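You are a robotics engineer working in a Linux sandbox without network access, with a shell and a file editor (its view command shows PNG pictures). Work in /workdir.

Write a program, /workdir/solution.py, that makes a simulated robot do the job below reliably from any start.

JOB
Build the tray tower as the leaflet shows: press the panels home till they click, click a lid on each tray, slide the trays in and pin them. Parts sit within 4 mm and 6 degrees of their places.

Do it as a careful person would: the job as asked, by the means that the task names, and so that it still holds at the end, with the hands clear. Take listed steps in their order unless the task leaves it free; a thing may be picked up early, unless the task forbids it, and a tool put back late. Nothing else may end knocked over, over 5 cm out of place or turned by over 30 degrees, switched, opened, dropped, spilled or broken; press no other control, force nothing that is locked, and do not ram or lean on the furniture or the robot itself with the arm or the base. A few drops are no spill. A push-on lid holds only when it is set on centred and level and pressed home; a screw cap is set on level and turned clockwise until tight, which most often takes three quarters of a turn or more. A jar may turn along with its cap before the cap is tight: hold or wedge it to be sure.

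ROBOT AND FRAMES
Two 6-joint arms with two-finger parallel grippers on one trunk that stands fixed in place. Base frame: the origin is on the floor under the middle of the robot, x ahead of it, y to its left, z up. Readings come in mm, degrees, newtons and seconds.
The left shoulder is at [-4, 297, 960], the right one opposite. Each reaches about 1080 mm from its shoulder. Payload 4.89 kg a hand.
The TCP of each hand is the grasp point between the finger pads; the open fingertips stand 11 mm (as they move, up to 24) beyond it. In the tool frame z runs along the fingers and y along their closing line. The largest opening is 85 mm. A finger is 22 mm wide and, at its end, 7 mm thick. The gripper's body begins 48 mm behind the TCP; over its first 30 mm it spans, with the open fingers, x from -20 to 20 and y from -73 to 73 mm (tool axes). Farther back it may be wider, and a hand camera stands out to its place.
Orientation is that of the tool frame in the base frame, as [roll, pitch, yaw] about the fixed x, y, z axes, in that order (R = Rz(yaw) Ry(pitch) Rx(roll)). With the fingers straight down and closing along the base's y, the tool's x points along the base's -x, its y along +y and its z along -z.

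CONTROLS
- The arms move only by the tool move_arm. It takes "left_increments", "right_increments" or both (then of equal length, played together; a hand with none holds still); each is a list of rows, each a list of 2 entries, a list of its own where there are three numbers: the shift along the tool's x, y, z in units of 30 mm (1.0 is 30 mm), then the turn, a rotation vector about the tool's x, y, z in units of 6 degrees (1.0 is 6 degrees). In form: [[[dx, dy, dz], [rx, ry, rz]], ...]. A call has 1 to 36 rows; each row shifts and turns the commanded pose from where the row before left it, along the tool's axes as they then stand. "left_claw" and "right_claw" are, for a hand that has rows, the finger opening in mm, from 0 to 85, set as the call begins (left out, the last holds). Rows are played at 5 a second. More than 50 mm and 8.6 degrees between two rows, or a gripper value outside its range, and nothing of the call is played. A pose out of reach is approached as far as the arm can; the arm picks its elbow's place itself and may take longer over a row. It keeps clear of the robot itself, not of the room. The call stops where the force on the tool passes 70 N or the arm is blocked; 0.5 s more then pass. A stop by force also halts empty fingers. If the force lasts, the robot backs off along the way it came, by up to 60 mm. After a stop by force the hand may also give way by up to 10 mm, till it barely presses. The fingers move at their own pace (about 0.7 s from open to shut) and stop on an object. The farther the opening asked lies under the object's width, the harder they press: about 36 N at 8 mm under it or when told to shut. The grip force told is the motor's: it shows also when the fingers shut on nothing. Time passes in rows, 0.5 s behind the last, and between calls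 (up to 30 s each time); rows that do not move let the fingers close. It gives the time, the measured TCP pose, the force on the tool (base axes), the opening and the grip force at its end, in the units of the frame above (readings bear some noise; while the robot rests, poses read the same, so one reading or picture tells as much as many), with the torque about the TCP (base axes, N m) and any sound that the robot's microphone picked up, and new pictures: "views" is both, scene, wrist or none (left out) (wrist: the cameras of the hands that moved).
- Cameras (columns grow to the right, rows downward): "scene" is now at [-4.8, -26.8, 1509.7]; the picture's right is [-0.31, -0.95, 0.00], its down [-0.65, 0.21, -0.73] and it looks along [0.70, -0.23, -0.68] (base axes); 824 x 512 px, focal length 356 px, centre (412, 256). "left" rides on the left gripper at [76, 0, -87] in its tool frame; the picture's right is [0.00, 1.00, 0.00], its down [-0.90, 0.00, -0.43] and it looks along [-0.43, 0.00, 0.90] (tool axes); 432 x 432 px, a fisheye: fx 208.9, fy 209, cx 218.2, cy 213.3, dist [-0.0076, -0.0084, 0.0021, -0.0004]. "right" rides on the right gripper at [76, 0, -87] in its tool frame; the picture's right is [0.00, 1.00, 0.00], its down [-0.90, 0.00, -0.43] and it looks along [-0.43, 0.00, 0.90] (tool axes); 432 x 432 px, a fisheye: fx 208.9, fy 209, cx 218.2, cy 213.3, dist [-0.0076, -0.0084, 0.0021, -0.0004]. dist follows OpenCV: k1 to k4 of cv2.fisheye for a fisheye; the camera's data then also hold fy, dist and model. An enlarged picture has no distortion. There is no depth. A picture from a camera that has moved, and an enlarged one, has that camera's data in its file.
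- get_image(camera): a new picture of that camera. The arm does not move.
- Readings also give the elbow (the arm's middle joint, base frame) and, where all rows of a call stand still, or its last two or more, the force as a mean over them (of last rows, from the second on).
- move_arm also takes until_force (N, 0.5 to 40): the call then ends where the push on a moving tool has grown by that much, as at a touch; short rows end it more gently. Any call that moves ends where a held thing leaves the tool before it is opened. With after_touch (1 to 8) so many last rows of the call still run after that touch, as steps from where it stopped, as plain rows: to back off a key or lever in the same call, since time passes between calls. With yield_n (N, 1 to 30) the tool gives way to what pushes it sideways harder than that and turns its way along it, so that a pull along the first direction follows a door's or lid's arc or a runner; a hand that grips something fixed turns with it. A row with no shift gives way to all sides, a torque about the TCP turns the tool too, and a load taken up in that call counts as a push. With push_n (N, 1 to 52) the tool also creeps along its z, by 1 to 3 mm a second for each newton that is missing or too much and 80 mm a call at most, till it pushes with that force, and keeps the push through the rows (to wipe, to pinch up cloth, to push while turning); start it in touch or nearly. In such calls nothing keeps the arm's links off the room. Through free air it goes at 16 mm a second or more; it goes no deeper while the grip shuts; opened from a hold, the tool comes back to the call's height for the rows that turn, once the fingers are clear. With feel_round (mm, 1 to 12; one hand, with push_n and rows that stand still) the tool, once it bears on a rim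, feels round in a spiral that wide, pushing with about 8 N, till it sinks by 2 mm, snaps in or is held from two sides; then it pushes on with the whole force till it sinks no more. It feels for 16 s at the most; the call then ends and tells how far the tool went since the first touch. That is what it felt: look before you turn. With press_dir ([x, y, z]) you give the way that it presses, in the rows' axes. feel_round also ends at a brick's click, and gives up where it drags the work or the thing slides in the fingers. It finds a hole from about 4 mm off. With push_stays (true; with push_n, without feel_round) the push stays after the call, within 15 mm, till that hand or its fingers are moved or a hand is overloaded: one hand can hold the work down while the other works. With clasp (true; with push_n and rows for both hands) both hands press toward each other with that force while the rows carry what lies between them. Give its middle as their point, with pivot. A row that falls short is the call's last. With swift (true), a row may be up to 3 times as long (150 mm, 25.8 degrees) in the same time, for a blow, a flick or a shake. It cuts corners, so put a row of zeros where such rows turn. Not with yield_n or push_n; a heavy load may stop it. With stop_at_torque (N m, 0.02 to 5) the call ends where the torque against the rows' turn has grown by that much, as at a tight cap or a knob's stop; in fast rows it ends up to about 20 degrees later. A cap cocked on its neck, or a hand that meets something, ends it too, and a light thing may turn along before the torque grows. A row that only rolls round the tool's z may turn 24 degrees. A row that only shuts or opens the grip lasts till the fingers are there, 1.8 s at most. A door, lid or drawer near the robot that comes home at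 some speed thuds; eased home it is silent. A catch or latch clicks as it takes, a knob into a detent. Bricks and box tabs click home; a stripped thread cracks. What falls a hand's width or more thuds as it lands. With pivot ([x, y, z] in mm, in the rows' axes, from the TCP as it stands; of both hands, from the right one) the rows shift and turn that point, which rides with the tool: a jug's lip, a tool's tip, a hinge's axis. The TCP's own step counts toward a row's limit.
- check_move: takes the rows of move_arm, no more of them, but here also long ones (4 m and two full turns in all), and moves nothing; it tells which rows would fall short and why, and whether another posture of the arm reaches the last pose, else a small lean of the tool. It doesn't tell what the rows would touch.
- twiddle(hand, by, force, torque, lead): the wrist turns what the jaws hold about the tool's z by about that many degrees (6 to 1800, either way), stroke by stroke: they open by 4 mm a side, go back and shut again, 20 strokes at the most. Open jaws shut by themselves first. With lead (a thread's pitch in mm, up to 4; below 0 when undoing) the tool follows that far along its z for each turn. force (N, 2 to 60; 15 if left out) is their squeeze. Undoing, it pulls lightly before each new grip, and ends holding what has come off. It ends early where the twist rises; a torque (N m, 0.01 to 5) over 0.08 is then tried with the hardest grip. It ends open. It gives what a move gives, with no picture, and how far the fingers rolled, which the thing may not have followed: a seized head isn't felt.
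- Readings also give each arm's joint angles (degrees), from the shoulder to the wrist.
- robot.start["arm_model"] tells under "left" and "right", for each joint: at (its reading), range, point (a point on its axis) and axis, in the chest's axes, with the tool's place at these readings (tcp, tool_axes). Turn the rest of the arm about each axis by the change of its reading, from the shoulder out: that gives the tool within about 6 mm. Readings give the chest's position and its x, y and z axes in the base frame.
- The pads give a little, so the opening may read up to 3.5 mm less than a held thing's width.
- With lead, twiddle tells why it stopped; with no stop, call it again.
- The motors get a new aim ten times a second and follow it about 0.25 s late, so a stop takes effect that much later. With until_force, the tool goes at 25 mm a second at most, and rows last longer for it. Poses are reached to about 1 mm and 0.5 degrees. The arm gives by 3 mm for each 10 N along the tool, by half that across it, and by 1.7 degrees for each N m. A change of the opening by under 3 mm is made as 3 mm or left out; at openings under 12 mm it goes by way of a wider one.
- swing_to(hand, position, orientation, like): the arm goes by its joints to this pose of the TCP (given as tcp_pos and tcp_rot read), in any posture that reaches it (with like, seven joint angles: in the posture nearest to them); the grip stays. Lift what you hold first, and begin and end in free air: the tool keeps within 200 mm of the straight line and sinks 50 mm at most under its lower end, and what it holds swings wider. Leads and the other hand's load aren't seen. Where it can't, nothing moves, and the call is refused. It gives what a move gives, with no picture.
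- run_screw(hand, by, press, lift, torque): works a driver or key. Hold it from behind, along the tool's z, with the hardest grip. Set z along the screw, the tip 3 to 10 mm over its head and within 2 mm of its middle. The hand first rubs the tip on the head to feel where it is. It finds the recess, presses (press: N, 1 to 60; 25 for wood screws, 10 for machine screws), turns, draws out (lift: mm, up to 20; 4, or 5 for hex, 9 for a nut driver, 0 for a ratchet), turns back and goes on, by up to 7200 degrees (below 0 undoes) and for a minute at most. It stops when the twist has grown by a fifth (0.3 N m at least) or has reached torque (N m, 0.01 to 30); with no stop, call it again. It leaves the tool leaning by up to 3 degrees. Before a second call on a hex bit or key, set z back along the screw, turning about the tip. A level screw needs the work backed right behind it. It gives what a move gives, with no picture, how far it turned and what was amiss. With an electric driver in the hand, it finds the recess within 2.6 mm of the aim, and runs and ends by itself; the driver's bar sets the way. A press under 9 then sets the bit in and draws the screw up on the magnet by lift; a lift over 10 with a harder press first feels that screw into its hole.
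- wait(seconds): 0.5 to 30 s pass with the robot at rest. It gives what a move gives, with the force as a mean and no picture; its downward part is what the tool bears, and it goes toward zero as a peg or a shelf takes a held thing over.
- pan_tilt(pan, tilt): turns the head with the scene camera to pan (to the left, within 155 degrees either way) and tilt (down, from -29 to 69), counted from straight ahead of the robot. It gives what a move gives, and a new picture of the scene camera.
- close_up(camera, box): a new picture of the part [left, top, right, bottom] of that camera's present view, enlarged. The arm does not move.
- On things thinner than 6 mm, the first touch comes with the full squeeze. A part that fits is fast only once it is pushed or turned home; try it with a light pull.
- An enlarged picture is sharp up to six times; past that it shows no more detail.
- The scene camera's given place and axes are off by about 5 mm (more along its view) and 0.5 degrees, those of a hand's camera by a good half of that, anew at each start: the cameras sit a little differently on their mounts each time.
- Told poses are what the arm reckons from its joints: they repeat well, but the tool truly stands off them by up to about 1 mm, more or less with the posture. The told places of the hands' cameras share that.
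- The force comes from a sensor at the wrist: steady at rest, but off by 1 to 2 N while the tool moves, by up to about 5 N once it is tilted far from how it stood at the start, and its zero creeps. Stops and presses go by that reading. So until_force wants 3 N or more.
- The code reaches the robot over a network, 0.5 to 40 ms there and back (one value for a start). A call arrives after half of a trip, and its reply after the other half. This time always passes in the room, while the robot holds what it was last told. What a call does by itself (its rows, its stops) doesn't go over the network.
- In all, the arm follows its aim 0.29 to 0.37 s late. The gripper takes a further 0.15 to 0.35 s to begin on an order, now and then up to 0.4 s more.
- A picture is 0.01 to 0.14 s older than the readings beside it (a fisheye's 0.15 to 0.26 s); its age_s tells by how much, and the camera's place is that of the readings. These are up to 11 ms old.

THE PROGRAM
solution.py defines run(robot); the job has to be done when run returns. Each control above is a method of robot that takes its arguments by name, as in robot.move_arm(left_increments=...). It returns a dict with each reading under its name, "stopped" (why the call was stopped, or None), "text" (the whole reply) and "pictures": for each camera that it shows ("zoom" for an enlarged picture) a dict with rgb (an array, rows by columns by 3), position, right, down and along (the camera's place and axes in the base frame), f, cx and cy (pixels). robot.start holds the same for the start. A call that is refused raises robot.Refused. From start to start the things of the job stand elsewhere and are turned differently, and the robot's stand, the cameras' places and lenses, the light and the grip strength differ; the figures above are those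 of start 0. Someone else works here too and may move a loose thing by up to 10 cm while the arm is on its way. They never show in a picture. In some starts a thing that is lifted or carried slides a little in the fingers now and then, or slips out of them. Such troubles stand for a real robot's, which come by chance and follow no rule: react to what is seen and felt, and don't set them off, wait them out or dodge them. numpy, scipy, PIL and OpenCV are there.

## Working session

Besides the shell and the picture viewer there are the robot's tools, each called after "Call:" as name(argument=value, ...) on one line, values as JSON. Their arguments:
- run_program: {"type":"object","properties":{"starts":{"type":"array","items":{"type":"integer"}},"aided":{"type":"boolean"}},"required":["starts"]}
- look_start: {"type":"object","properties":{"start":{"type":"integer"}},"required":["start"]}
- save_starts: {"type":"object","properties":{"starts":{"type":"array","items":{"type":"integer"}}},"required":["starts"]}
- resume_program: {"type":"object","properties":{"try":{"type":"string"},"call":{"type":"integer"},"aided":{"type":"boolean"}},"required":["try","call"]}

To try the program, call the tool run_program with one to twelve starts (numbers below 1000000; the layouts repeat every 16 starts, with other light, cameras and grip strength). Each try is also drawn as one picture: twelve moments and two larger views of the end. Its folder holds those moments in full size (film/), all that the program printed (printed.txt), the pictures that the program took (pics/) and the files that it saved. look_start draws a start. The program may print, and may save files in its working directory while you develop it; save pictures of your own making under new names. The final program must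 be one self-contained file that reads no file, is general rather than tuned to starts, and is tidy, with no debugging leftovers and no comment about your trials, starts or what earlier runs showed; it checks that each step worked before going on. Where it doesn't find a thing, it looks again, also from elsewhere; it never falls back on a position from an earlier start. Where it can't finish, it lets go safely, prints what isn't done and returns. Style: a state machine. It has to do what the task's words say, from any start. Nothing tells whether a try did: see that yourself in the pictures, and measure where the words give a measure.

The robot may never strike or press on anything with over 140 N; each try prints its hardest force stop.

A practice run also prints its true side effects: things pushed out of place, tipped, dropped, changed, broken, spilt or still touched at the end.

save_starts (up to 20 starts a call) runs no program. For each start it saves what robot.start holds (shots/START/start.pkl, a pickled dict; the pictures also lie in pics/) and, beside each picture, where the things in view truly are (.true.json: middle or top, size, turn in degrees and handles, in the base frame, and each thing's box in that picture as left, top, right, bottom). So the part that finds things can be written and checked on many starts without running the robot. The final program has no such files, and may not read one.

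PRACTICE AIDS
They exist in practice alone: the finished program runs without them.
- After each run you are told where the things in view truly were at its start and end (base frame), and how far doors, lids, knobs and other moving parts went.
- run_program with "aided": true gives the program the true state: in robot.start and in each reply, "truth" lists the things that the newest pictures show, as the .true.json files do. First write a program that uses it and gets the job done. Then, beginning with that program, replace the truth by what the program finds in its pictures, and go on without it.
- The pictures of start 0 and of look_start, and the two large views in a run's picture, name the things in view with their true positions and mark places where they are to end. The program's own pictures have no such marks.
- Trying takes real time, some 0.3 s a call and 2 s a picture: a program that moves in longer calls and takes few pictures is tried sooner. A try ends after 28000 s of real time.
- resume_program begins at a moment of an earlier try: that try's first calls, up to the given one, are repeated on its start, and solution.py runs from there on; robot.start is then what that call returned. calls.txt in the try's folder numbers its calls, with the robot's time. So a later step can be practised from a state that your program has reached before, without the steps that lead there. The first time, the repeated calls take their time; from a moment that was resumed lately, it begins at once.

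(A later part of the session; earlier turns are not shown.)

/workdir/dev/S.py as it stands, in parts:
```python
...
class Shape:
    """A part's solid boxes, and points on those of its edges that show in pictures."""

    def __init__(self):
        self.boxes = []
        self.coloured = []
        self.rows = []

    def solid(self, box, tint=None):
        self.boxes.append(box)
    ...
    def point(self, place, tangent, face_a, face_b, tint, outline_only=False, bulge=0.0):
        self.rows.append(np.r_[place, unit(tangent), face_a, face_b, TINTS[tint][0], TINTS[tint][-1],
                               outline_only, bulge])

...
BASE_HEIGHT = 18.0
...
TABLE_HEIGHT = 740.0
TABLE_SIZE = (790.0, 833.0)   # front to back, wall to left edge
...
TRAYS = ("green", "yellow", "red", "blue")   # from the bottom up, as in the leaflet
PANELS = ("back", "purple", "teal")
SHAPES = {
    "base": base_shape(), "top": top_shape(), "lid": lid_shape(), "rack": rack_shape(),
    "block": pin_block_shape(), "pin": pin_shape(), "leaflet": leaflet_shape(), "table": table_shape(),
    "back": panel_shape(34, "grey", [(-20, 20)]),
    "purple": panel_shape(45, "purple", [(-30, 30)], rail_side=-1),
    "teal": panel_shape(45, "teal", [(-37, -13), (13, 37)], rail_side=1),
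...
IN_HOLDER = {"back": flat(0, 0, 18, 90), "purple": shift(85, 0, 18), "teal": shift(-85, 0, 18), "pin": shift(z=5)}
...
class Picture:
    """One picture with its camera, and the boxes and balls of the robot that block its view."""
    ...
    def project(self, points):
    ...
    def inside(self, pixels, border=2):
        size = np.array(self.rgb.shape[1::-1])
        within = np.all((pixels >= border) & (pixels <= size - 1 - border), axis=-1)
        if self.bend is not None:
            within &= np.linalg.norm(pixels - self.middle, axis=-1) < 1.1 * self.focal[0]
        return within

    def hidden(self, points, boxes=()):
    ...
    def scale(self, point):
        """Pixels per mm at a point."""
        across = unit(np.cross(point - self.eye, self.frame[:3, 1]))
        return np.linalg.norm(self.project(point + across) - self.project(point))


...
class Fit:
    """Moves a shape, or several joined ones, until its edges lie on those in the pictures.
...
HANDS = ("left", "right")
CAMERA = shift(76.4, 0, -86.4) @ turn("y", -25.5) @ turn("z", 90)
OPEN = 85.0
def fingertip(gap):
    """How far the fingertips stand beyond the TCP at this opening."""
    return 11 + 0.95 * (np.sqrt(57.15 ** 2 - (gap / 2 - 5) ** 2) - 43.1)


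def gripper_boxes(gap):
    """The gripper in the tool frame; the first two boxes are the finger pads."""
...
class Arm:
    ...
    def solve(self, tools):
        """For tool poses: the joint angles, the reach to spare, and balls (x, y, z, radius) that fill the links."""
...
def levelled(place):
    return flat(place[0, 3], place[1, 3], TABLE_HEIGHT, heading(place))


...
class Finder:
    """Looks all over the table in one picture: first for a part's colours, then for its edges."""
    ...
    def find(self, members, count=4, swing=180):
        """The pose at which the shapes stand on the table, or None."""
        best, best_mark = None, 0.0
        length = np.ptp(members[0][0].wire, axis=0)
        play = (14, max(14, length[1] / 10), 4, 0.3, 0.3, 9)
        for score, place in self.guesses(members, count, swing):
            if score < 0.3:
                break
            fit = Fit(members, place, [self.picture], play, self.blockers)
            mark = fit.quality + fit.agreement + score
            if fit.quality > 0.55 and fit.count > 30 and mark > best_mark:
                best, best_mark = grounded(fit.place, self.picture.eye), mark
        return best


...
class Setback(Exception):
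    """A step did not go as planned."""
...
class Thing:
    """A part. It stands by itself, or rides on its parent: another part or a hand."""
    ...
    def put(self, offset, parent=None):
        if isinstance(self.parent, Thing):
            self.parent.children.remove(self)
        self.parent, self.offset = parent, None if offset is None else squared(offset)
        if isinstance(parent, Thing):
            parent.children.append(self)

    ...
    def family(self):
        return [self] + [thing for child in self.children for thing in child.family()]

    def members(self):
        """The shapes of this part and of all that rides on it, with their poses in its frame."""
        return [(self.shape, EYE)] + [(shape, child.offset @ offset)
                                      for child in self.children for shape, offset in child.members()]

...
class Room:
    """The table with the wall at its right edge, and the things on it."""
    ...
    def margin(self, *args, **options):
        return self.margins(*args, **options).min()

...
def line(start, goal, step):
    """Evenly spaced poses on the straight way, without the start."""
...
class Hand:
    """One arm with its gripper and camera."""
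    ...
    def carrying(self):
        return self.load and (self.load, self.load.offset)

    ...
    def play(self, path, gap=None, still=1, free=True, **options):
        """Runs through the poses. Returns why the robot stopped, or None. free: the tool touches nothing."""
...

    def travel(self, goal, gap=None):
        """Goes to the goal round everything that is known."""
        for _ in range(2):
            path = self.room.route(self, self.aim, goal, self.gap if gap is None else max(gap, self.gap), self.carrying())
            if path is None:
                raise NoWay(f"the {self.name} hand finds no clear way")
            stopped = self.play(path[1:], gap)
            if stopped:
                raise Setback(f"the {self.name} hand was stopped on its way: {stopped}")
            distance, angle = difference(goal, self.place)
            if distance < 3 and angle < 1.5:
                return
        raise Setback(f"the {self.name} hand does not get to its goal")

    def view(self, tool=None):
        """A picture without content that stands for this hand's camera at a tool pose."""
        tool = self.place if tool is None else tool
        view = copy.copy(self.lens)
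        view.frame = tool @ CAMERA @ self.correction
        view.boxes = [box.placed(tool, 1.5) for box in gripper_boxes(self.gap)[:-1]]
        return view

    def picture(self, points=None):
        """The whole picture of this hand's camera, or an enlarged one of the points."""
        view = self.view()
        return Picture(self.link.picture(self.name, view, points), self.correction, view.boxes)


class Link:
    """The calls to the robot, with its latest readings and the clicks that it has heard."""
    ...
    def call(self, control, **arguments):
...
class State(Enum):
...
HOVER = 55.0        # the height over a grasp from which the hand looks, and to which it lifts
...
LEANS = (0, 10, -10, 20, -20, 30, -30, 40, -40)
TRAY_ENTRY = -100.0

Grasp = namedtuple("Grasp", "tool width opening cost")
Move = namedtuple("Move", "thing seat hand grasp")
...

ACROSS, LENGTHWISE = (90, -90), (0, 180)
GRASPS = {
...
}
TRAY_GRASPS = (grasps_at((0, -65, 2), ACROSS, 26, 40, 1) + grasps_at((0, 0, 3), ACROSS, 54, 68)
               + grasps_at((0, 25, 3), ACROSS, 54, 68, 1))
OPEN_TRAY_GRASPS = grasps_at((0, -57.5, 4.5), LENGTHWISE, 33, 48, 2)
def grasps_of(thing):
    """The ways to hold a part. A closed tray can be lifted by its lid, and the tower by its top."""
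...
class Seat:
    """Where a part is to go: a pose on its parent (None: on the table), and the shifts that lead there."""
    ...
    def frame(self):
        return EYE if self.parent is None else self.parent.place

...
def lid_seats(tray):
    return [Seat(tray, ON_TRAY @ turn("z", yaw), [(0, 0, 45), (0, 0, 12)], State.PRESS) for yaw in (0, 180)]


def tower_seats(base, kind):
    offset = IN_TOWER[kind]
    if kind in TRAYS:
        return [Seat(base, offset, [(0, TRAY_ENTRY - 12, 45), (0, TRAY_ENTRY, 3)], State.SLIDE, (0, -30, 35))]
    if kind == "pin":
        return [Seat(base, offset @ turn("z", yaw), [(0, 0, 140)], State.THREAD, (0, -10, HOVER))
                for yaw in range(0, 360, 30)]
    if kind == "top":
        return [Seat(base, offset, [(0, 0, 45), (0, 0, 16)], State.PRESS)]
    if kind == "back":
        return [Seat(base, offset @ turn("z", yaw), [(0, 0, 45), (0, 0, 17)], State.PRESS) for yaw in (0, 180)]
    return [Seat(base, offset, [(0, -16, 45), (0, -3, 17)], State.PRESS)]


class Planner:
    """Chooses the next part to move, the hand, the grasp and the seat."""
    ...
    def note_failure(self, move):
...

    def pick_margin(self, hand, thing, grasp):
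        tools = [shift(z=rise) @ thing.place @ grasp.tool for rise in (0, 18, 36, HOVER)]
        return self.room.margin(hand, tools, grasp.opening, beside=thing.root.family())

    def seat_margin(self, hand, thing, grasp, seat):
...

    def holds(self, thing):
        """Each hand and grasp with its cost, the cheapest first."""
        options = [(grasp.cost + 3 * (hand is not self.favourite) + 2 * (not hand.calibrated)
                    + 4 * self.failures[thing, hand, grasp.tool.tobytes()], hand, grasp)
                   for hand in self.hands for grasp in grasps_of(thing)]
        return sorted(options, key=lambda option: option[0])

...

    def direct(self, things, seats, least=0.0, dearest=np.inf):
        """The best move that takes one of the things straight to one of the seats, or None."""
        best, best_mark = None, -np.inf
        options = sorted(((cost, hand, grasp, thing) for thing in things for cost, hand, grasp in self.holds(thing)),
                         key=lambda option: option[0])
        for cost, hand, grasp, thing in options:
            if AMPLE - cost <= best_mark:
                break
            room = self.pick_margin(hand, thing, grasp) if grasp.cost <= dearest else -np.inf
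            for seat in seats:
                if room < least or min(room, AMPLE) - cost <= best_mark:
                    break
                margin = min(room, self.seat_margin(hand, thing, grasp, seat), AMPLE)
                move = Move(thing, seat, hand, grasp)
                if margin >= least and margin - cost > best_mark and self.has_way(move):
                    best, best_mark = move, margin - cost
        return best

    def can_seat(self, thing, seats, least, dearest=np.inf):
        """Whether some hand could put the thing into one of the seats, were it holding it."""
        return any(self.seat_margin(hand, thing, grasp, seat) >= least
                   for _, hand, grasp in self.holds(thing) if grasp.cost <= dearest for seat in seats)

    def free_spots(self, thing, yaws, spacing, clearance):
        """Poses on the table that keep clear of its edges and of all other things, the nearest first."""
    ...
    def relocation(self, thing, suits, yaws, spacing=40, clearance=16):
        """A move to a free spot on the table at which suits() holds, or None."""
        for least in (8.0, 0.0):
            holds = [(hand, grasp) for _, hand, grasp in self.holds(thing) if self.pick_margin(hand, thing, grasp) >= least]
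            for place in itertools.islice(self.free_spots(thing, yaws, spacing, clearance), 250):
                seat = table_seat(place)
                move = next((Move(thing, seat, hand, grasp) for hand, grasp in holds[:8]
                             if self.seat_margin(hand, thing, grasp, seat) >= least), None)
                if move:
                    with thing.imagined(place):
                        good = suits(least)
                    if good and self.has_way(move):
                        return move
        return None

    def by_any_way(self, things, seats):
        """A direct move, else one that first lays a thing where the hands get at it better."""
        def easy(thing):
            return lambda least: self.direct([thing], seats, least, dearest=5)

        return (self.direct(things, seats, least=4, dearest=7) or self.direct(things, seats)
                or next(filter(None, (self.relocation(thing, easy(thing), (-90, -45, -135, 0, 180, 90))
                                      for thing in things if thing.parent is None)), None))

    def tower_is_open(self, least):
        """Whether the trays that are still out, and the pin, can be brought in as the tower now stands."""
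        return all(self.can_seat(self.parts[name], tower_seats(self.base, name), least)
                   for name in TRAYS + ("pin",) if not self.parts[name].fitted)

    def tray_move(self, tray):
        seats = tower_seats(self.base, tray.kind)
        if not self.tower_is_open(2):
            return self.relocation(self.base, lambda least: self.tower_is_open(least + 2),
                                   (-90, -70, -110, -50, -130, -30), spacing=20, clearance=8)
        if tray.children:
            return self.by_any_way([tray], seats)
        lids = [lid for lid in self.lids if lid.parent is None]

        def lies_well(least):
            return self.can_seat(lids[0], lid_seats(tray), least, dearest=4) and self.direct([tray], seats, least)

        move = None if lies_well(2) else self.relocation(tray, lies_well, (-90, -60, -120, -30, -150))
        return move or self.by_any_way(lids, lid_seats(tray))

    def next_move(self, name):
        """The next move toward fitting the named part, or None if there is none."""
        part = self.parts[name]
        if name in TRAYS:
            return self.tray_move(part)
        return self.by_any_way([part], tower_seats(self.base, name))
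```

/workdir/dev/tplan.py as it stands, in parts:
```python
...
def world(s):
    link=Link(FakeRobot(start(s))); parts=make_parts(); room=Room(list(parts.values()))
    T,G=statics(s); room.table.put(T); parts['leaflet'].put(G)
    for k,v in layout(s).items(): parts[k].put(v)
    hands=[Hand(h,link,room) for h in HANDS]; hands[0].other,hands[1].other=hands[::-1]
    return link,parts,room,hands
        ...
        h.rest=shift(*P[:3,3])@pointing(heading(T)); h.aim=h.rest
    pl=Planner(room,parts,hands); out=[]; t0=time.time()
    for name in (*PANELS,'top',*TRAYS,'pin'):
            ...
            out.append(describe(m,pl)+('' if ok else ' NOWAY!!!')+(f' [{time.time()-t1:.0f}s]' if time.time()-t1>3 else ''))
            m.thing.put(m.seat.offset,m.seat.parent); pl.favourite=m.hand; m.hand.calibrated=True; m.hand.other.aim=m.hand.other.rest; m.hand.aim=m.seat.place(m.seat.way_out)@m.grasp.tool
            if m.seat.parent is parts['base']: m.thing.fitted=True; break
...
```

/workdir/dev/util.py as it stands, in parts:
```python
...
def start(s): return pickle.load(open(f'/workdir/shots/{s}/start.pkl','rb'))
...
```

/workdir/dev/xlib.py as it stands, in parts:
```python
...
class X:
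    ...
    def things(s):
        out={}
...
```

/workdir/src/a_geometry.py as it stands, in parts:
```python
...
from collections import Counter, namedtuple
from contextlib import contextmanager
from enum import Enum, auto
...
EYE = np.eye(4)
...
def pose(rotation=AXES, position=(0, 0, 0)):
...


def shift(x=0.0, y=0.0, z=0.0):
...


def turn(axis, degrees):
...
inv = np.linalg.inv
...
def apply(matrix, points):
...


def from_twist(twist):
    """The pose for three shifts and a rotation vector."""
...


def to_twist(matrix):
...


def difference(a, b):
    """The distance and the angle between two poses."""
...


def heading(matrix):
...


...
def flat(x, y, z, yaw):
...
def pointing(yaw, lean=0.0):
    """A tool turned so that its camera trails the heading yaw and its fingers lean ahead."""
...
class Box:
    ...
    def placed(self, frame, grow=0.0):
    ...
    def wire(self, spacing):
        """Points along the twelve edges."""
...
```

```bash
cd /workdir && python3 - <<'E'
p='src/g_plan.py'; s=open(p).read()
a=s.index('Grasp = namedtuple'); b=s.index('ACROSS, LENGTHWISE')
s=s[:a]+'''Grasp = namedtuple("Grasp", "tool lean width opening cost")
Move = namedtuple("Move", "thing seat hand grasp")


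def grasps_at(spot, yaws, width, opening, cost=0.0, leans=LEANS):
    """Tool poses in a part's frame that pinch it at the spot, with the pads' lowest corner at the spot's height."""
    def tool(yaw, lean):
        tips = shift(np.clip(0.24 * lean, -7, 7), 0, 11 * abs(np.sin(np.radians(lean))))
        return shift(*spot) @ turn("z", yaw) @ tips @ pointing(0, lean) @ shift(z=-fingertip(width))

    return [Grasp(tool(yaw, lean), lean, width, opening, cost + max(0.1 * lean, -0.15 * lean))
            for yaw in yaws for lean in leans]


'''+s[b:]
s=s.replace('''TRAY_GRASPS = (grasps_at((0, -65, 2), ACROSS, 26, 40, 1) + grasps_at((0, 0, 3), ACROSS, 54, 68)
               + grasps_at((0, 25, 3), ACROSS, 54, 68, 1))''','''TRAY_GRASPS = (grasps_at((0, -65, 2), ACROSS, 26, 40, 1, LEANS + (15, 25, 35))
               + grasps_at((0, 0, 3), ACROSS, 54, 68) + grasps_at((0, 25, 3), ACROSS, 54, 68, 1))''')
s=s.replace("return self.room.margin(hand, tools, grasp.opening, beside=thing.root.family())","return self.room.margin(hand, tools, grasp.opening, ignore=[thing], beside=thing.root.family())")
s=s.replace('''    def holds(self, thing):
        """Each hand and grasp with its cost, the cheapest first."""
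        options = [(grasp.cost + 3 * (hand is not self.favourite) + 2 * (not hand.calibrated)
                    + 4 * self.failures[thing, hand, grasp.tool.tobytes()], hand, grasp)
                   for hand in self.hands for grasp in grasps_of(thing)]
''','''    def holds(self, thing, action, steepest=90):
        """Each hand and grasp with its cost, the cheapest first. Pressing is best done upright."""
        options = [(grasp.cost + 0.004 * grasp.lean ** 2 * (action is State.PRESS) + 3 * (hand is not self.favourite)
                    + 2 * (not hand.calibrated) + 4 * self.failures[thing, hand, grasp.tool.tobytes()], hand, grasp)
                   for hand in self.hands for grasp in grasps_of(thing)
                   if action is not State.PRESS or abs(grasp.lean) <= steepest]
''')
s=s.replace("def direct(self, things, seats, least=0.0, dearest=np.inf):","def direct(self, things, seats, least=0.0, steepest=90):")
s=s.replace('''        options = sorted(((cost, hand, grasp, thing) for thing in things for cost, hand, grasp in self.holds(thing)),
                         key=lambda option: option[0])
        for cost, hand, grasp, thing in options:''','''        options = [hold + (thing,) for thing in things for hold in self.holds(thing, seats[0].action, steepest)]
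        for cost, hand, grasp, thing in sorted(options, key=lambda option: option[0]):''')
s=s.replace("self.pick_margin(hand, thing, grasp) if grasp.cost <= dearest else -np.inf","self.pick_margin(hand, thing, grasp)")
s=s.replace("def can_seat(self, thing, seats, least, dearest=np.inf):","def can_seat(self, thing, seats, least, steepest=90):")
s=s.replace("for _, hand, grasp in self.holds(thing) if grasp.cost <= dearest for seat in seats)","for _, hand, grasp in self.holds(thing, seats[0].action, steepest) for seat in seats)")
s=s.replace('''            holds = [(hand, grasp) for _, hand, grasp in self.holds(thing) if self.pick_margin(hand, thing, grasp) >= least]
''','''            holds = [(hand, grasp) for _, hand, grasp in self.holds(thing, State.LAY)
                     if self.pick_margin(hand, thing, grasp) >= least]
''')
a=s.index('    def by_any_way'); b=s.index('    def tower_is_open')
s=s[:a]+'''    def by_any_way(self, things, seats):
        """A direct move, else one that first lays a thing where the hands get at it better."""
        def moves():
            yield self.direct(things, seats, least=4, steepest=30)
            for thing in things:
                if thing.parent is None:
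                    yield self.relocation(thing, lambda least: self.direct([thing], seats, max(least, 5), steepest=20),
                                          (-90, -45, -135, 0, 180, 90))
            yield self.direct(things, seats)

        return next(filter(None, moves()), None)

'''+s[b:]
s=s.replace("lid_seats(tray), least, dearest=4) and self.direct([tray], seats, least)","lid_seats(tray), least, steepest=20) and self.direct([tray], seats, least)")
s=s.replace("move = None if lies_well(2) else self.relocation(tray, lies_well, (-90, -60, -120, -30, -150))","move = None if lies_well(6) else self.relocation(tray, lambda least: lies_well(least + 7),\n                                                         (-90, -60, -120, -30, -150))")
s=s.replace("[(0, 0, 45), (0, 0, 12)], State.PRESS)","[(0, 0, 45), (0, 0, 9)], State.PRESS)").replace("[(0, 0, 45), (0, 0, 16)]","[(0, 0, 45), (0, 0, 13)]")
s=s.replace('''    def next_move(self, name):''','''    def put_away(self, move):
        """A seat for the held thing that is no step forward: its holder, or a free spot on the table."""
        thing, _, hand, grasp = move
        grasp = grasp._replace(tool=inv(thing.offset))
        if thing.kind in IN_HOLDER:
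            holder = self.parts["block" if thing.kind == "pin" else "rack"]
            seats = [Seat(holder, IN_HOLDER[thing.kind] @ turn("z", yaw), [(0, 0, 48)], State.LAY)
                     for yaw in range(0, 360, {"pin": 30, "back": 180}.get(thing.kind, 360))] if holder.known else []
        else:
            yaw = heading(inv(self.room.table.place) @ thing.place)
            seats = map(table_seat, self.free_spots(thing, yaw + np.array([0, 45, -45, 90, -90]), 40, 14))
        return next((seat for seat in itertools.islice(seats, 200) if self.seat_margin(hand, thing, grasp, seat) >= 0), None)

    def next_move(self, name):''')
open(p,'w').write(s)

p='src/e_survey.py'; s=open(p).read()
s=s.replace('''                break
            fit = Fit(members, place, [self.picture], play, self.blockers)''','''                break
            if any(box.distance(place[:3, 3]) < 10 for box in self.blockers):
                continue
            fit = Fit(members, place, [self.picture], play, self.blockers)''')
open(p,'w').write(s)

p='src/f_motion.py'; s=open(p).read()
s=s.replace('''    def travel(self, goal, gap=None):''','''    def slide_by(self, way, step=5.0, **options):
        """Shifts the tool in a straight line, maybe in touch with something."""
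        return self.play(line(self.aim, shift(*way) @ self.aim, step), free=False, **options)

    def settle(self, goal, point):
        """Creeps up on the goal until the point, given in the tool frame, is where it belongs."""
        self.play(line(self.aim, goal, 5))
        for _ in range(4):
            miss = apply(goal, point) - apply(self.place, point)
            if np.linalg.norm(miss[:2]) < 0.25:
                return
            self.play([shift(*(0.8 * miss)) @ self.aim], free=False)

    def travel(self, goal, gap=None):''')
s=s.replace('''    def view(self, tool=None):
        """A picture without content that stands for this hand's camera at a tool pose."""
        tool = self.place if tool is None else tool
        view = copy.copy(self.lens)
        view.frame = tool @ CAMERA @ self.correction
        view.boxes = [box.placed(tool, 1.5) for box in gripper_boxes(self.gap)[:-1]]
        return view

    def picture(self, points=None):
        """The whole picture of this hand's camera, or an enlarged one of the points."""
        view = self.view()
        return Picture(self.link.picture(self.name, view, points), self.correction, view.boxes)
''','''    def face(self, point, views):
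        """Goes to the first of the views of the point that it can reach: (yaw, pitch, distance) of the camera."""
        bearing = np.degrees(np.arctan2(point[1] - self.foot[1], point[0] - self.foot[0]))
        for yaw, pitch, distance in views:
            tool = pointing(bearing + yaw, pitch - 10.5)
            sight = tool @ CAMERA @ turn("x", 15)
            tool = shift(*(point - distance * sight[:3, 2] - sight[:3, 3])) @ tool
            if self.room.margin(self, [tool], self.gap, self.carrying()) > 10:
                with suppress(NoWay):
                    self.travel(tool)
                    return True
        return False

    def picture(self, points=None):
        """The whole picture of this hand's camera, or an enlarged one of the points."""
        self.lens.frame = self.place @ CAMERA @ self.correction
        boxes = [box.placed(self.place, 1.5) for box in gripper_boxes(self.gap)[:-1]]
        return Picture(self.link.picture(self.name, self.lens, points), self.correction, boxes)
''')
open(p,'w').write(s)
p='src/a_geometry.py'; s=open(p).read()
s=s.replace("import contextmanager","import contextmanager, suppress")
open(p,'w').write(s)
E
cat > src/h_eyes.py <<'E'


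# ---------------------------------------------------------------- keeping track of things

SURE = 0.5           # the share of a part's outline that has to show where it is expected
SCENE_DOUBT = 20.0
HAND_DOUBT = 6.0
OVERVIEWS = [(yaw, pitch, distance) for distance in (340, 420) for pitch in (10, 25, 40, 55)
             for yaw in (0, 35, -35, 80, -80)]


class Eyes:
    """Finds the things with the three cameras and keeps their places up to date."""

    def __init__(self, link, room, parts, hands):
        self.link, self.room, self.parts, self.hands = link, room, parts, hands
        self.scene_lens = Picture(link.robot.start["pictures"]["scene"])

    def standing(self):
        """The things that stand on the table by themselves."""
        return [thing for thing in self.room.things if thing.parent is None and thing.known]

    def lost(self):
        return [thing for thing in self.room.things if thing.parent is None and not thing.known]

    def scene_picture(self, data):
        boxes = [box.placed(hand.place, 8) for hand in self.hands for box in gripper_boxes(hand.gap)]
        balls = np.vstack([hand.arm.solve(hand.place)[2] + (0, 0, 0, 8) for hand in self.hands])
        return Picture(data, EYE, boxes, balls)

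    def work_area(self):
        """Points that span the part of the table that the arms can reach."""
        return apply(self.room.table.place, list(itertools.product(
            np.linspace(0, 560, 8), np.linspace(0, TABLE_SIZE[1], 10), (0, 130))))

    def find_table(self, data):
        self.scene_lens = picture = self.scene_picture(data)
        ahead = picture.frame[:3, 2]
        place, score = find_table([picture], np.degrees(np.arctan2(ahead[1], ahead[0])) + 15)
        fit = Fit(SHAPES["table"], place, [picture], (16, 16, 4, 0.2, 0.2, 2))
        debug("table", score, fit.quality)
        if score < 0.6 or fit.quality < 0.35:
            raise Setback("the table is not in view")
        self.room.table.put(levelled(fit.place))
        self.room.table.doubt = SCENE_DOUBT

    def scan_scene(self):
        leaflet = apply(self.room.table.place, [(640, 250, 280), (640, 750, 280)])
        data = self.link.picture("scene", self.scene_lens, np.vstack([self.work_area(), leaflet]))
        for thing in self.lost():
            self.find(thing, self.scene_picture(data), SCENE_DOUBT)

    def find(self, thing, picture, doubt):
        """Looks for the thing all over the table."""
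        finder = Finder(picture, self.room.table.place, self.room.boxes(thing.family(), 2))
        place = finder.find(thing.members(), swing=35 if thing.kind == "leaflet" else 180)
        debug("find", thing.name, None if place is None else (place[:2, 3], heading(place)))
        if place is not None:
            thing.put(place)
            thing.doubt = doubt

    def fit(self, thing, picture, play, members=None):
        return Fit(members or thing.members(), levelled(thing.place), [picture], play, self.room.boxes(thing.family(), 1))

    def locate(self, thing, picture, reach=6.0, members=None):
        """Measures a thing near where it is thought to stand. Tells whether it is there."""
        reach += thing.doubt
        fit = self.fit(thing, picture, (reach, reach, 1.5, 0.1, 0.1, 2 + reach / 3), members)
        debug("locate", thing.name, to_twist(inv(thing.place) @ fit.place), fit.quality, fit.count, fit.spread[[0, 1, 5]], fit=fit)
        if fit.quality < SURE or fit.count < 40 or fit.spread[:2].max() > 1.2:
            return False
        thing.put(fit.place)
        thing.doubt = 0.0
        return True

    def see_load(self, hand, picture):
        """Measures how the held thing sits in the fingers. Tells whether it shows."""
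        load = hand.load
        fit = Fit(load.members(), load.place, [picture], (6, 0.7, 5, 0.4, 7, 0.4), frame=hand.place)
        debug("load", load.name, to_twist(inv(hand.place) @ fit.place @ inv(load.offset)), fit.quality, fit.count, fit.spread, fit=fit)
        if fit.quality < SURE or fit.count < 25:
            return False
        load.put(inv(hand.place) @ fit.place, hand)
        return True

    def shows(self, thing, picture):
        points = apply(thing.place, thing.shape.wire)
        clear = picture.inside(picture.project(points)) & ~picture.hidden(points, self.room.boxes(thing.family()))
        return clear.mean() > 0.7 and picture.scale(points.mean(axis=0)) > 0.35

    def review(self, hand):
        """Checks all that the hand's camera shows, and looks for what is missing."""
        picture = hand.picture()
        if hand.calibrated:
            for thing in self.standing():
                if thing.kind == "leaflet":
                    if thing.doubt:
                        self.locate(thing, picture)
                elif self.shows(thing, picture) and not self.locate(thing, picture):
                    self.find(thing, picture, HAND_DOUBT)
            if self.room.table.doubt and self.locate(self.room.table, picture):
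                self.room.table.put(levelled(self.room.table.place))
        for thing in self.lost():
            self.find(thing, picture, HAND_DOUBT)

    def calibrate(self, hand):
        """Works out how the hand's camera sits on its mount, from views of the base from all sides."""
        base = self.parts["base"]
        sights = []
        for yaw, pitch in ((0, 15), (0, 42), (80, 28), (-80, 28), (40, 20), (-40, 20), (120, 15), (-120, 15)):
            middle = apply(base.place, (0, 0, BASE_HEIGHT))
            views = [(yaw, pitch + more, distance) for distance in (250, 320) for more in (0, 12, -12)]
            if len(sights) < 5 and hand.face(middle, views):
                picture = hand.picture(apply(base.place, base.wire()))
                fit = self.fit(base, picture, (base.doubt + 8, base.doubt + 8, 5, 1, 1, 5))
                debug("cal", yaw, pitch, fit.quality, fit.count, fit=fit)
                if fit.quality > SURE:
                    sights.append((picture.told, inv(picture.told) @ fit.place @ shift(z=BASE_HEIGHT)))
                    base.put(levelled(fit.place))
                    base.doubt = HAND_DOUBT
        if len(sights) < 3:
            base.put(None)
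            raise Setback(f"the {hand.name} camera has too few views of the base")

        def misfit(values):
            seen = base.place @ flat(*values[6:]) @ shift(z=BASE_HEIGHT)
            misses = [to_twist(inv(seen) @ camera @ from_twist(values[:6]) @ sight) / (0.3, 0.3, 0.3, 0.15, 0.15, 0.1)
                      for camera, sight in sights]
            return np.r_[np.ravel(misses), values[:6] / (3, 3, 3, 0.3, 0.3, 0.3), values[8]]

        solution = least_squares(misfit, np.zeros(10))
        debug("calibrated", hand.name, solution.x, np.abs(solution.fun).max())
        if np.abs(solution.fun).max() > 10:
            raise Setback(f"the {hand.name} camera's views of the base do not agree")
        hand.correction, hand.calibrated = from_twist(solution.x[:6]), True
        base.put(base.place @ flat(*solution.x[6:]))
        base.doubt = 0.0
E
cat > src/i_builder.py <<'E'


# ---------------------------------------------------------------- the state machine

STEPS = PANELS + ("top",) + TRAYS + ("pin",)
HARDEST_PRESS = 56.0
MOST_SETBACKS = 14   # for one step of the leaflet


def make_parts():
    """All things, in the order in which they are best looked for."""
    parts = {name: Thing(name) for name in ("rack", "block") + TRAYS + ("leaflet", "base", "top") + PANELS + ("pin",)}
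    parts.update({f"lid {number}": Thing(f"lid {number}", "lid") for number in range(1, len(TRAYS) + 1)})
    for name, offset in IN_HOLDER.items():
        parts[name].put(offset, parts["block" if name == "pin" else "rack"])
    return parts


class Builder:
    """Each state is a method that does one step, checks it and returns the next state, or raises a Setback."""

    def __init__(self, robot):
        self.link = Link(robot)
        self.parts = make_parts()
        self.room = Room(list(self.parts.values()))
        self.hands = [Hand(name, self.link, self.room) for name in HANDS]
        for hand, other in zip(self.hands, reversed(self.hands)):
            hand.other = other
        self.eyes = Eyes(self.link, self.room, self.parts, self.hands)
        self.planner = Planner(self.room, self.parts, self.hands)
        self.hand = None       # the one at work; the other rests
        self.move = None
        self.retreat = None    # where the hand backs off to if the present step fails
        self.focus = None      # where the present step takes place
        self.misses = 0        # failed tries at the seat with the present hold
        self.setbacks = Counter()

    def run(self):
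        state = State.SURVEY
        while state is not State.DONE:
            try:
                debug("--", state.name, self.link.reading["clock"])
                state = getattr(self, state.name.lower())()
            except Setback as setback:
                print(f"{state.name.lower()}: {setback}")
                state = self.after_setback(state)
        undone = [name for name in STEPS if not self.parts[name].fitted]
        print("Not done: " + ", ".join(undone) if undone else "The tray tower is built and pinned.")

    def step(self):
        """The part that the leaflet asks for next."""
        return next((name for name in STEPS if not self.parts[name].fitted), None)

    def after_setback(self, state):
        task = "finish" if state is State.FINISH else "survey" if state is State.SURVEY else self.step()
        self.setbacks[task] += 1
        if task == "finish":
            return State.FINISH if self.setbacks[task] < 3 else State.DONE
        if task == "survey":
            return State.SURVEY if self.setbacks[task] < 5 else State.DONE
        return State.RECOVER if self.setbacks[task] < MOST_SETBACKS else State.FINISH

    # ---- helpers

    def choose_rest(self, hand):
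        """Parks the hand where it hides the least of the table from the head."""
        table, area = self.room.table.place, self.eyes.work_area()
        side = np.sign(hand.foot[1])
        view = copy.copy(self.eyes.scene_lens)

        def hiding(tool):
            view.boxes, view.balls = [], hand.balls(tool)
            return view.hidden(area).mean() + 0.0002 * side * apply(inv(table), tool[:3, 3])[1] * -1

        rests = [flat(*hand.foot[:2], height, heading(table) + side * swing) @ shift(x=out) @ pointing(0)
                 for swing in range(-40, 70, 8) for out, height in ((380, 1180), (320, 1130))]
        for tool in sorted(rests, key=hiding):
            if self.room.margin(hand, [tool], OPEN) > 12:
                with suppress(NoWay):
                    hand.travel(tool)
                    return tool
        return hand.aim

    def park(self, hand):
        if difference(hand.aim, hand.rest)[0] > 10:
            hand.travel(hand.rest)

    def take_up(self, hand):
        """Makes this the hand at work."""
        self.park(hand.other)
        self.hand = self.planner.favourite = hand
        if not hand.calibrated:
            self.eyes.calibrate(hand)

    def tool_at(self, off=(0, 0, 0)):
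        """The tool pose that puts the held thing this far from its seat."""
        return self.move.seat.place(off) @ inv(self.move.thing.offset)

    def gone_in(self):
        """How far the held thing is from its seat, along the seat's axes."""
        seat = self.move.seat
        return (self.move.thing.place[:3, 3] - seat.place()[:3, 3]) @ seat.frame[:3, :3]

    def holding(self):
        return -5 < self.hand.gap - self.move.grasp.width < 3

    def check_hold(self):
        if not self.holding():
            raise Setback(f"the {self.move.thing.name} is not held as it should be")

    def look_at_seat(self, reach=6.0):
        """Measures the held thing and what it is to go on, in one picture. Tells whether the latter shows."""
        thing, seat, hand, _ = self.move
        shown = [thing] + ([seat.parent.root] if seat.parent else [])
        picture = hand.picture(np.vstack([apply(each.place, each.wire()) for each in shown]))
        self.eyes.see_load(hand, picture)
        return seat.parent is None or self.eyes.locate(seat.parent.root, picture, reach)

    def lose(self, thing):
        self.focus = thing.place[:3, 3]
        thing.put(None)
        raise Setback(f"the {thing.name} is not where it was")

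    # ---- states

    def survey(self):
        """Finds the table, takes the arms out of the head's view and looks for all things."""
        tries = self.setbacks["survey"]
        pan, tilt = self.link.robot.start["head pan, tilt"]
        first = self.link.robot.start if not tries else self.link.call("pan_tilt", pan=pan + (12, -12, 25, -25)[tries - 1], tilt=tilt)
        self.eyes.find_table(first["pictures"]["scene"])
        rests = [self.choose_rest(hand) for hand in self.hands]
        self.eyes.find_table(self.link.picture("scene", None, None))
        self.eyes.scan_scene()
        for hand, rest in zip(self.hands, rests):
            hand.rest = rest
        middle = apply(self.room.table.place, (200, 330, 0))
        self.hand = self.planner.favourite = min(self.hands, key=lambda hand: np.linalg.norm(hand.foot - middle))
        return State.SEARCH

    def search(self):
        """Looks for what is missing from ever new places, then measures what only the head has seen."""
        hand, table = self.hand, self.room.table.place

        def look_over(point):
            if hand.face(np.r_[point[:2], TABLE_HEIGHT], OVERVIEWS):
                self.eyes.review(hand)

        if self.focus is not None:
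            look_over(self.focus)
            if self.eyes.lost():
                if not hand.load:
                    self.park(hand)
                self.eyes.scan_scene()
        for spot in itertools.product((170, 380), (400, 180, 650), [0]):
            if any(thing.kind != "leaflet" for thing in self.eyes.lost()):
                look_over(apply(table, spot))
        missing = [thing.name for thing in self.eyes.lost() if thing.kind != "leaflet"]
        if missing:
            raise Setback("cannot find: " + ", ".join(missing))
        self.take_up(hand)
        for thing in self.eyes.standing():
            if thing.doubt > HAND_DOUBT and not hand.load:
                look_over(thing.place[:3, 3])
        return State.PLAN

    def plan(self):
        """Chooses the next move; with a thing in hand, whether to go on with it or to put it away."""
        if self.hand.load:
            thing, seat, hand, grasp = self.move
            if self.misses >= 3 or self.planner.seat_margin(hand, thing, grasp._replace(tool=inv(thing.offset)), seat) < -3:
                self.planner.note_failure(self.move)
                self.move = self.move._replace(seat=self.planner.put_away(self.move) or seat)
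                self.misses = 0
            return State.CARRY
        if self.step() is None:
            return State.FINISH
        move = self.planner.next_move(self.step())
        if move is None:
            raise Setback(f"no hand gets at the {self.step()} part")
        debug("move", move.thing.name, move.seat.parent and move.seat.parent.name, move.hand.name, move.grasp[1:],
              self.planner.pick_margin(move.hand, move.thing, move.grasp), self.planner.seat_margin(move.hand, move.thing, move.grasp, move.seat))
        self.take_up(move.hand)
        self.move, self.misses = move, 0
        return State.PICK

    def pick(self):
        """Looks at the thing from just over it, takes it and lifts it."""
        thing, _, hand, grasp = self.move
        root = thing.root
        self.focus = thing.place[:3, 3]
        self.planner.note_failure(self.move)
        hand.travel(shift(z=HOVER) @ thing.place @ grasp.tool, grasp.opening)
        if not self.eyes.locate(root, hand.picture(apply(root.place, root.wire()))):
            self.lose(root)
        if self.planner.pick_margin(hand, thing, grasp) < -2:
            return State.PLAN
        tool = thing.place @ grasp.tool
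        self.retreat = shift(z=HOVER) @ tool
        hand.play(line(hand.aim, self.retreat, 10) + line(self.retreat, shift(z=35) @ tool, 10), still=0)
        if hand.play(line(hand.aim, tool, 5), until_force=8):
            raise Setback(f"the fingers meet something on their way down to the {thing.name}")
        hand.settle(tool, (0, 0, 0))
        hand.play([], gap=0, free=False)
        debug("grip", hand.gap, hand.force)
        self.check_hold()
        x, _, z, _, tilt, _ = to_twist(inv(tool) @ hand.place)
        way_out = (0, 0, HOVER) if thing.parent is not self.parts["base"] else root.place[:3, 1] * (TRAY_ENTRY - 12) + (0, 0, 2)
        thing.put(inv(grasp.tool @ from_twist(np.array([x, 0, z, 0, tilt, 0]))), hand)
        hand.load, self.retreat = thing, None
        if hand.slide_by(way_out, 8):
            raise Setback(f"the {thing.name} does not come up")
        debug("lift", hand.gap, hand.force)
        self.check_hold()
        self.planner.forget_failure(self.move)
        return State.CARRY

    def carry(self):
        """Brings the thing up to its seat, looking at both on the way."""
        thing, seat, hand, _ = self.move
        self.focus = seat.place()[:3, 3]
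        hand.travel(self.tool_at(seat.lead_in[0]))
        self.check_hold()
        if not self.look_at_seat():
            self.lose(seat.parent.root)
        for off in seat.lead_in[1:]:
            self.retreat = self.tool_at(seat.lead_in[0])
            if hand.play(line(hand.aim, self.retreat, 10) + line(self.retreat, self.tool_at(off), 8)):
                raise Setback(f"the {thing.name} does not get to its seat")
            self.check_hold()
            self.look_at_seat(reach=3)
        return seat.action

    def press(self):
        """Sets the thing on straight and presses, step by step, until it clicks."""
        thing, seat, hand, _ = self.move
        hand.settle(self.tool_at((0, 0, seat.lead_in[-1][2] - 2)), thing.offset[:3, 3])
        clicks, unloaded = self.link.clicks, hand.force
        while True:
            hand.slide_by((0, 0, -np.clip(self.gone_in()[2] - 2, 3, 5)), 1.5)
            height, push = self.gone_in()[2], np.linalg.norm(hand.force - unloaded)
            debug("press", self.gone_in(), hand.force - unloaded, hand.gap, self.link.clicks - clicks)
            self.check_hold()
            if self.link.clicks > clicks and height < 4:
                return State.RELEASE
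            if push > (HARDEST_PRESS if height < 5 else 12) or height < -12:
                self.misses += 1
                raise Setback(f"the {thing.name} does not click home")

    def slide(self):
        """Slides the tray along its rails until it meets the back."""
        thing, seat, hand, _ = self.move
        base = seat.parent
        hand.settle(self.tool_at(seat.lead_in[-1]), apply(thing.offset, (0, 44, 0)))
        self.retreat, unloaded = self.tool_at((0, TRAY_ENTRY - 12, 3)), hand.force
        for off in ((0, TRAY_ENTRY + 32, 2.5), (0, 2.5, 1)):
            before = base.place
            stopped = hand.slide_by(base.place[:3, :3] @ (off - self.gone_in()), 5, until_force=7, still=2)
            debug("slide", self.gone_in(), (hand.force - unloaded) @ base.place[:3, :3], stopped)
            self.check_hold()
            if off[1] < 0:
                self.eyes.locate(base, hand.picture(apply(base.place, base.wire())), reach=20)
            if (stopped and self.gone_in()[1] < -2) or difference(before, base.place)[0] > 6:
                self.misses += 1
                raise Setback(f"the {thing.name} tray catches in the tower")
        return State.RELEASE

    def thread(self):
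        """Lowers the pin through the handles, feeling round where it catches."""
        thing, seat, hand, _ = self.move
        hand.settle(self.tool_at((0, 0, 130)), thing.offset[:3, 3])
        self.retreat = self.tool_at(seat.lead_in[0])
        for x, y in ((0, 0), (0, -1.5), (0, 1.5), (1.5, 0), (-1.5, 0), (0, -3), (0, 3), (3, 0), (-3, 0)):
            if x or y:
                hand.play(line(hand.aim, self.tool_at((x, y, self.gone_in()[2] + 4)), 2), free=False)
            stopped = hand.slide_by((0, 0, -self.gone_in()[2] - 3), 4, until_force=6)
            debug("thread", self.gone_in(), hand.force, stopped)
            self.check_hold()
            if self.gone_in()[2] < 3:
                return State.RELEASE
        self.misses += 1
        raise Setback("the pin does not go through")

    def lay(self):
        """Lowers the thing until the table or its holder bears it."""
        thing, seat, hand, _ = self.move
        self.retreat = self.tool_at(seat.lead_in[-1])
        hand.settle(self.retreat if seat.parent else self.tool_at((0, 0, 20)), thing.offset[:3, 3])
        hand.slide_by((0, 0, -self.gone_in()[2] - 1), 3, until_force=9 if thing.kind == "base" else 5)
        debug("lay", self.gone_in(), hand.force)
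        if self.gone_in()[2] > 5:
            self.misses += 3
            raise Setback(f"the {thing.name} meets something as it is put down")
        return State.RELEASE

    def release(self):
        """Eases off, opens and draws the hand clear."""
        thing, seat, hand, grasp = self.move
        hand.play(line(hand.aim, hand.place, 5), free=False)
        hand.play([], gap=grasp.width + 10, free=False)
        thing.put(seat.offset if seat.parent else levelled(thing.place), seat.parent)
        hand.load, self.retreat = None, None
        hand.play(line(hand.aim, shift(*(seat.frame[:3, :3] @ seat.way_out)) @ hand.aim, 10))
        return State.CHECK

    def check(self):
        """Looks whether the thing has stayed where it was let go."""
        thing, seat, hand, _ = self.move
        root = thing.root
        picture = hand.picture(apply(root.place, root.wire()))
        if seat.action is State.SLIDE:
            self.eyes.locate(root, picture, members=[member for member in root.members()][:-len(thing.members())])
            fit = Fit(thing.members(), thing.place, [picture], (1, 8, 1, 0.1, 0.5, 1), self.room.boxes(thing.family(), 0.5))
            off = to_twist(inv(thing.place) @ fit.place)
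            debug("tray", off, fit.quality, fit.count, fit.spread, fit=fit)
            if fit.quality > SURE and off[1] < -2:
                thing.put(seat.offset @ shift(y=off[1]), root)
                raise Setback(f"the {thing.name} tray stands out of the tower")
        else:
            self.eyes.locate(root, picture)
        thing.fitted = seat.parent is self.parts["base"]
        return State.PLAN

    def recover(self):
        """Backs the hand off and takes stock of what it holds."""
        hand, retreat = self.hand, self.retreat
        self.retreat = None
        if hand.load and not self.holding():
            self.focus = hand.load.place[:3, 3]
            hand.load.put(None)
            hand.load = None
        if self.move and not hand.load:
            hand.play([], gap=max(self.move.grasp.opening, hand.gap + 8), free=False)
        if retreat is not None:
            hand.play(line(hand.aim, retreat, 8))
        if hand.load and 0 < self.misses < 3 and not self.eyes.lost():
            return State.PLAN
        return State.SEARCH

    def finish(self):
        """Puts down what the hand may still hold, and takes the hands clear."""
        hand = self.hand
        if self.retreat is not None:
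            self.recover()
        if hand.load:
            seat = self.planner.put_away(self.move)
            if seat is None:
                raise Setback(f"there is no place to put the {hand.load.name} down")
            self.move = self.move._replace(seat=seat)
            self.carry()
            self.lay()
            self.release()
        self.park(hand)
        return State.DONE


def run(robot):
    Builder(robot).run()
E
python3 - <<'E'
p='/workdir/src/g_plan.py'; s=open(p).read()
s=s.replace('''    def pick_margin(''','''    def forget_failure(self, move):
        self.failures[move.thing, move.hand, move.grasp.tool.tobytes()] -= 1

    def pick_margin(''')
open(p,'w').write(s)
E
cat > dev/dbg.py <<'E'


import pickle, time as _t
np.set_printoptions(precision=2, suppress=True, linewidth=220)
_n = [0]
def debug(*a, fit=None):
    tag = ''
    if fit is not None:
        pic = fit.pictures[0]
        if not hasattr(pic, 'tag'):
            _n[0] += 1; pic.tag = _n[0]; pic.fits = []
        pic.fits.append(dict(name=a[:2], place=fit.place, members=[(next(k for k, v in SHAPES.items() if v is s), o) for s, o in fit.members],
                             blockers=[(b.frame, b.half) for b in fit.blockers], play=fit.play, mount=fit.mount, prior=getattr(fit, 'prior', None)))
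        d = {k: v for k, v in pic.__dict__.items() if k != 'boxes'}
        d['rgb'] = pic.rgb.astype('uint8'); d['boxes'] = [(b.frame, b.half) for b in pic.boxes]
        pickle.dump(d, open(f'f{pic.tag:03d}.pkl', 'wb')); tag = f'#{pic.tag}.{len(pic.fits)-1}'
    print('  ', *[f'{x:.2f}' if isinstance(x, (float, np.floating)) else x for x in a], tag, flush=True)
_fi = Fit.__init__
def _init(self, members, place, *a, **k):
    self.prior = place; _fi(self, members, place, *a, **k)
Fit.__init__ = _init
_call = Link.call
def _c(self, control, **k):
    r = _call(self, control, **k)
    ex = [l for l in r['text'].split('\n') if l.startswith('heard')]
    if ex or (r.get('stopped') and 'until_force' not in k): print('     *', control, r.get('stopped'), ex)
    return r
Link.call = _c
E
cat > dev/nodbg.py <<'E'
def debug(*a,**k): pass
E
cat > build.sh <<'E'
#!/bin/bash
# build.sh [extra files]: concatenates src/*.py (+ extras) into solution.py
cd /workdir; cat src/*.py "$@" > solution.py; cat src/*.py dev/nodbg.py > dev/S.py
E
./build.sh dev/dbg.py; sed -i '/^def make_parts/,/return parts/d' dev/tplan.py; sed -i "s/parts\[k\].put(v)/parts[k if k[:3]!='lid' else f'lid {int(k[3])+1}'].put(v)/; s/pl=Planner(room,parts,hands); out/pl=Planner(room,parts,hands); pl.favourite=min(hands,key=lambda h:np.linalg.norm(h.foot-apply(T,(200,330,0)))); pl.favourite.calibrated=True; out/" dev/tplan.py; cd dev;  export OMP_NUM_THREADS=1; (timeout 550 python3 tplan.py 0 3 4 5 6 7 8 > /tmp/a.txt 2>&1 &) ; timeout 550 python3 tplan.py 9 10 11 12 13 14 15 ; sleep 5; cat /tmp/a.txt
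```

```text
9 14s back>base r w6 l0 m27/43; purple>base r w6 l0 m49/65; teal>base r w6 l20 m27/66; top>base r w14 l0 m48/24; base>TABLE(0,-129) r w14 l0 m24/14 [4s]; lid 2>green r w36 l20 m27/25; green>TABLE(0,-46) r w36 l20 m25/21; green>base r w26 l25 m19/11; lid 4>yellow r w12 l0 m24/14; yellow>base r w26 l15 m13/19; lid 1>TABLE(179,-48) r w12 l40 m17/26; lid 1>red r w36 l20 m12/25; red>base r w26 l15 m14/19; lid 3>TABLE(80,39) r w12 l40 m30/35; lid 3>blue r w12 l20 m11/25; blue>base r w26 l10 m18/22; pin>base r w18 l0 m57/18
10 233s back>base r w6 l10 m18/55; purple>base r w6 l0 m42/58; teal>base r w6 l30 m10/68; top>base r w14 l0 m55/24; base>TABLE(0,-97) r w14 l0 m24/26; green>TABLE(40,-59) r w33 l10 m17/4 [33s]; lid 1>green r w12 l30 m37/25; green>base r w26 l25 m17/15; lid 2>yellow r w12 l0 m39/22; yellow>base l w26 l15 m21/19; red>TABLE(80,-1) r w26 l35 m0/19 [53s]; lid 4>red r w36 l20 m48/22; red>base r w26 l15 m24/19; blue>TABLE(0,-94) r w54 l0 m33/20 [139s]; lid 3>blue r w36 l30 m25/25; blue>base r w26 l10 m23/22; pin>base r w18 l0 m55/18
11 177s back>base r w6 l0 m22/52; purple>base r w6 l0 m38/70; teal>base r w6 l10 m32/52; top>base r w14 l0 m52/24; lid 2>green r w12 l10 m39/16; green>base r w26 l25 m23/17; yellow>TABLE(0,169) r w54 l0 m2/3 [79s]; lid 4>yellow r w12 l0 m18/22; yellow>base r w26 l15 m18/19; lid 1>red r w36 l30 m48/2 [93s]; red>TABLE(113,116) r w36 l40 m11/9; red>base r w26 l15 m24/19; lid 3>blue r w12 l20 m18/25; blue>base r w26 l10 m22/22; pin>base r w18 l0 m62/18
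12 91s back>base l w6 l30 m39/27; purple>base r w6 l10 m20/69; teal>base l w6 l10 m30/26; top>base r w14 l0 m52/24; lid 2>green r w36 l10 m37/24; green>base r w26 l35 m8/22; yellow>TABLE(0,-150) r w54 l0 m30/20 [37s]; lid 4>yellow r w12 l0 m35/22; yellow>base r w26 l15 m24/19; red>TABLE(40,-45) r w33 l30 m12/29 [48s]; lid 3>red r w36 l20 m25/15; red>base r w26 l20 m20/21; blue NONE!!!; pin>base r w18 l0 m47/18
0 76s back>base l w6 l10 m33/40; purple>base r w6 l-10 m10/43; teal>base r w6 l-30 m25/39; top>base r w14 l0 m25/24; base>TABLE(0,-180) r w44 l0 m34/23; green>TABLE(0,-10) r w54 l0 m2/1 [41s]; lid 2>green r w36 l10 m22/24; green>base r w26 l35 m13/22; lid 4>yellow r w36 l10 m42/20; yellow>base r w26 l15 m16/19; red>TABLE(312,175) r w33 l30 m20/3 [25s]; lid 3>red r w12 l20 m26/25; red>base r w26 l15 m24/19; blue NONE!!!; pin>base r w18 l0 m70/18
3 205s back>base r w6 l0 m72/46; purple>base r w6 l0 m35/52; teal>base r w6 l0 m56/45; top>base r w14 l0 m56/24; lid 1>green r w12 l0 m32/22; green>base r w26 l25 m19/10; lid 2>yellow r w12 l0 m14/22; yellow>base r w26 l15 m23/19; red>TABLE(0,-46) r w33 l20 m16/29 [88s]; lid 3>red r w36 l30 m42/25; red>base r w26 l15 m20/19; blue>TABLE(40,-81) r w54 l0 m12/4 [111s]; lid 4>blue r w36 l10 m40/24; blue>base r w26 l10 m23/22; pin>base r w18 l0 m73/18
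4 52s back>base r w6 l10 m24/68; purple>base r w6 l0 m33/55; teal>base r w6 l10 m22/51; top>base r w44 l0 m25/32; lid 1>green r w36 l10 m32/17; green>base r w26 l25 m13/17; lid 4>yellow r w12 l0 m39/20; yellow>base r w26 l15 m9/19; red>TABLE(243,176) r w33 l20 m7/17 [47s]; lid 2>red r w36 l0 m15/17; red>base r w26 l15 m17/19; lid 3>blue r w36 l30 m5/25; blue>base r w26 l10 m22/22; pin>base r w18 l0 m67/18
5 29s back>base r w6 l30 m18/41; purple>base r w6 l10 m25/40; teal>base l w6 l20 m71/45; top>base r w14 l0 m42/24; green>TABLE(330,-64) r w33 l10 m3/2 [19s]; lid 4>green r w12 l0 m38/20; green>base r w26 l25 m24/17; lid 1>yellow r w12 l10 m22/24; yellow>base r w26 l-20 m19/10; red>TABLE(233,128) r w33 l40 m2/17; lid 2>red r w36 l10 m17/24; red>base r w26 l15 m24/19; lid 3>blue r w12 l30 m17/25; blue>base r w26 l10 m23/22; pin>base r w18 l0 m66/18
6 60s back>base r w6 l20 m27/63; purple>base r w6 l0 m21/62; teal>base r w6 l20 m12/55; top>base r w14 l0 m41/24; lid 1>green r w36 l10 m33/24; green>base r w26 l25 m18/17; lid 2>yellow r w12 l0 m30/22; yellow>base r w26 l15 m10/19; red>TABLE(40,-33) r w33 l30 m28/29 [53s]; lid 4>red r w36 l20 m33/13; red>base r w26 l15 m20/19; lid 3>blue r w36 l30 m19/25; blue>base r w26 l-10 m21/22; pin>base r w18 l0 m72/18
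```

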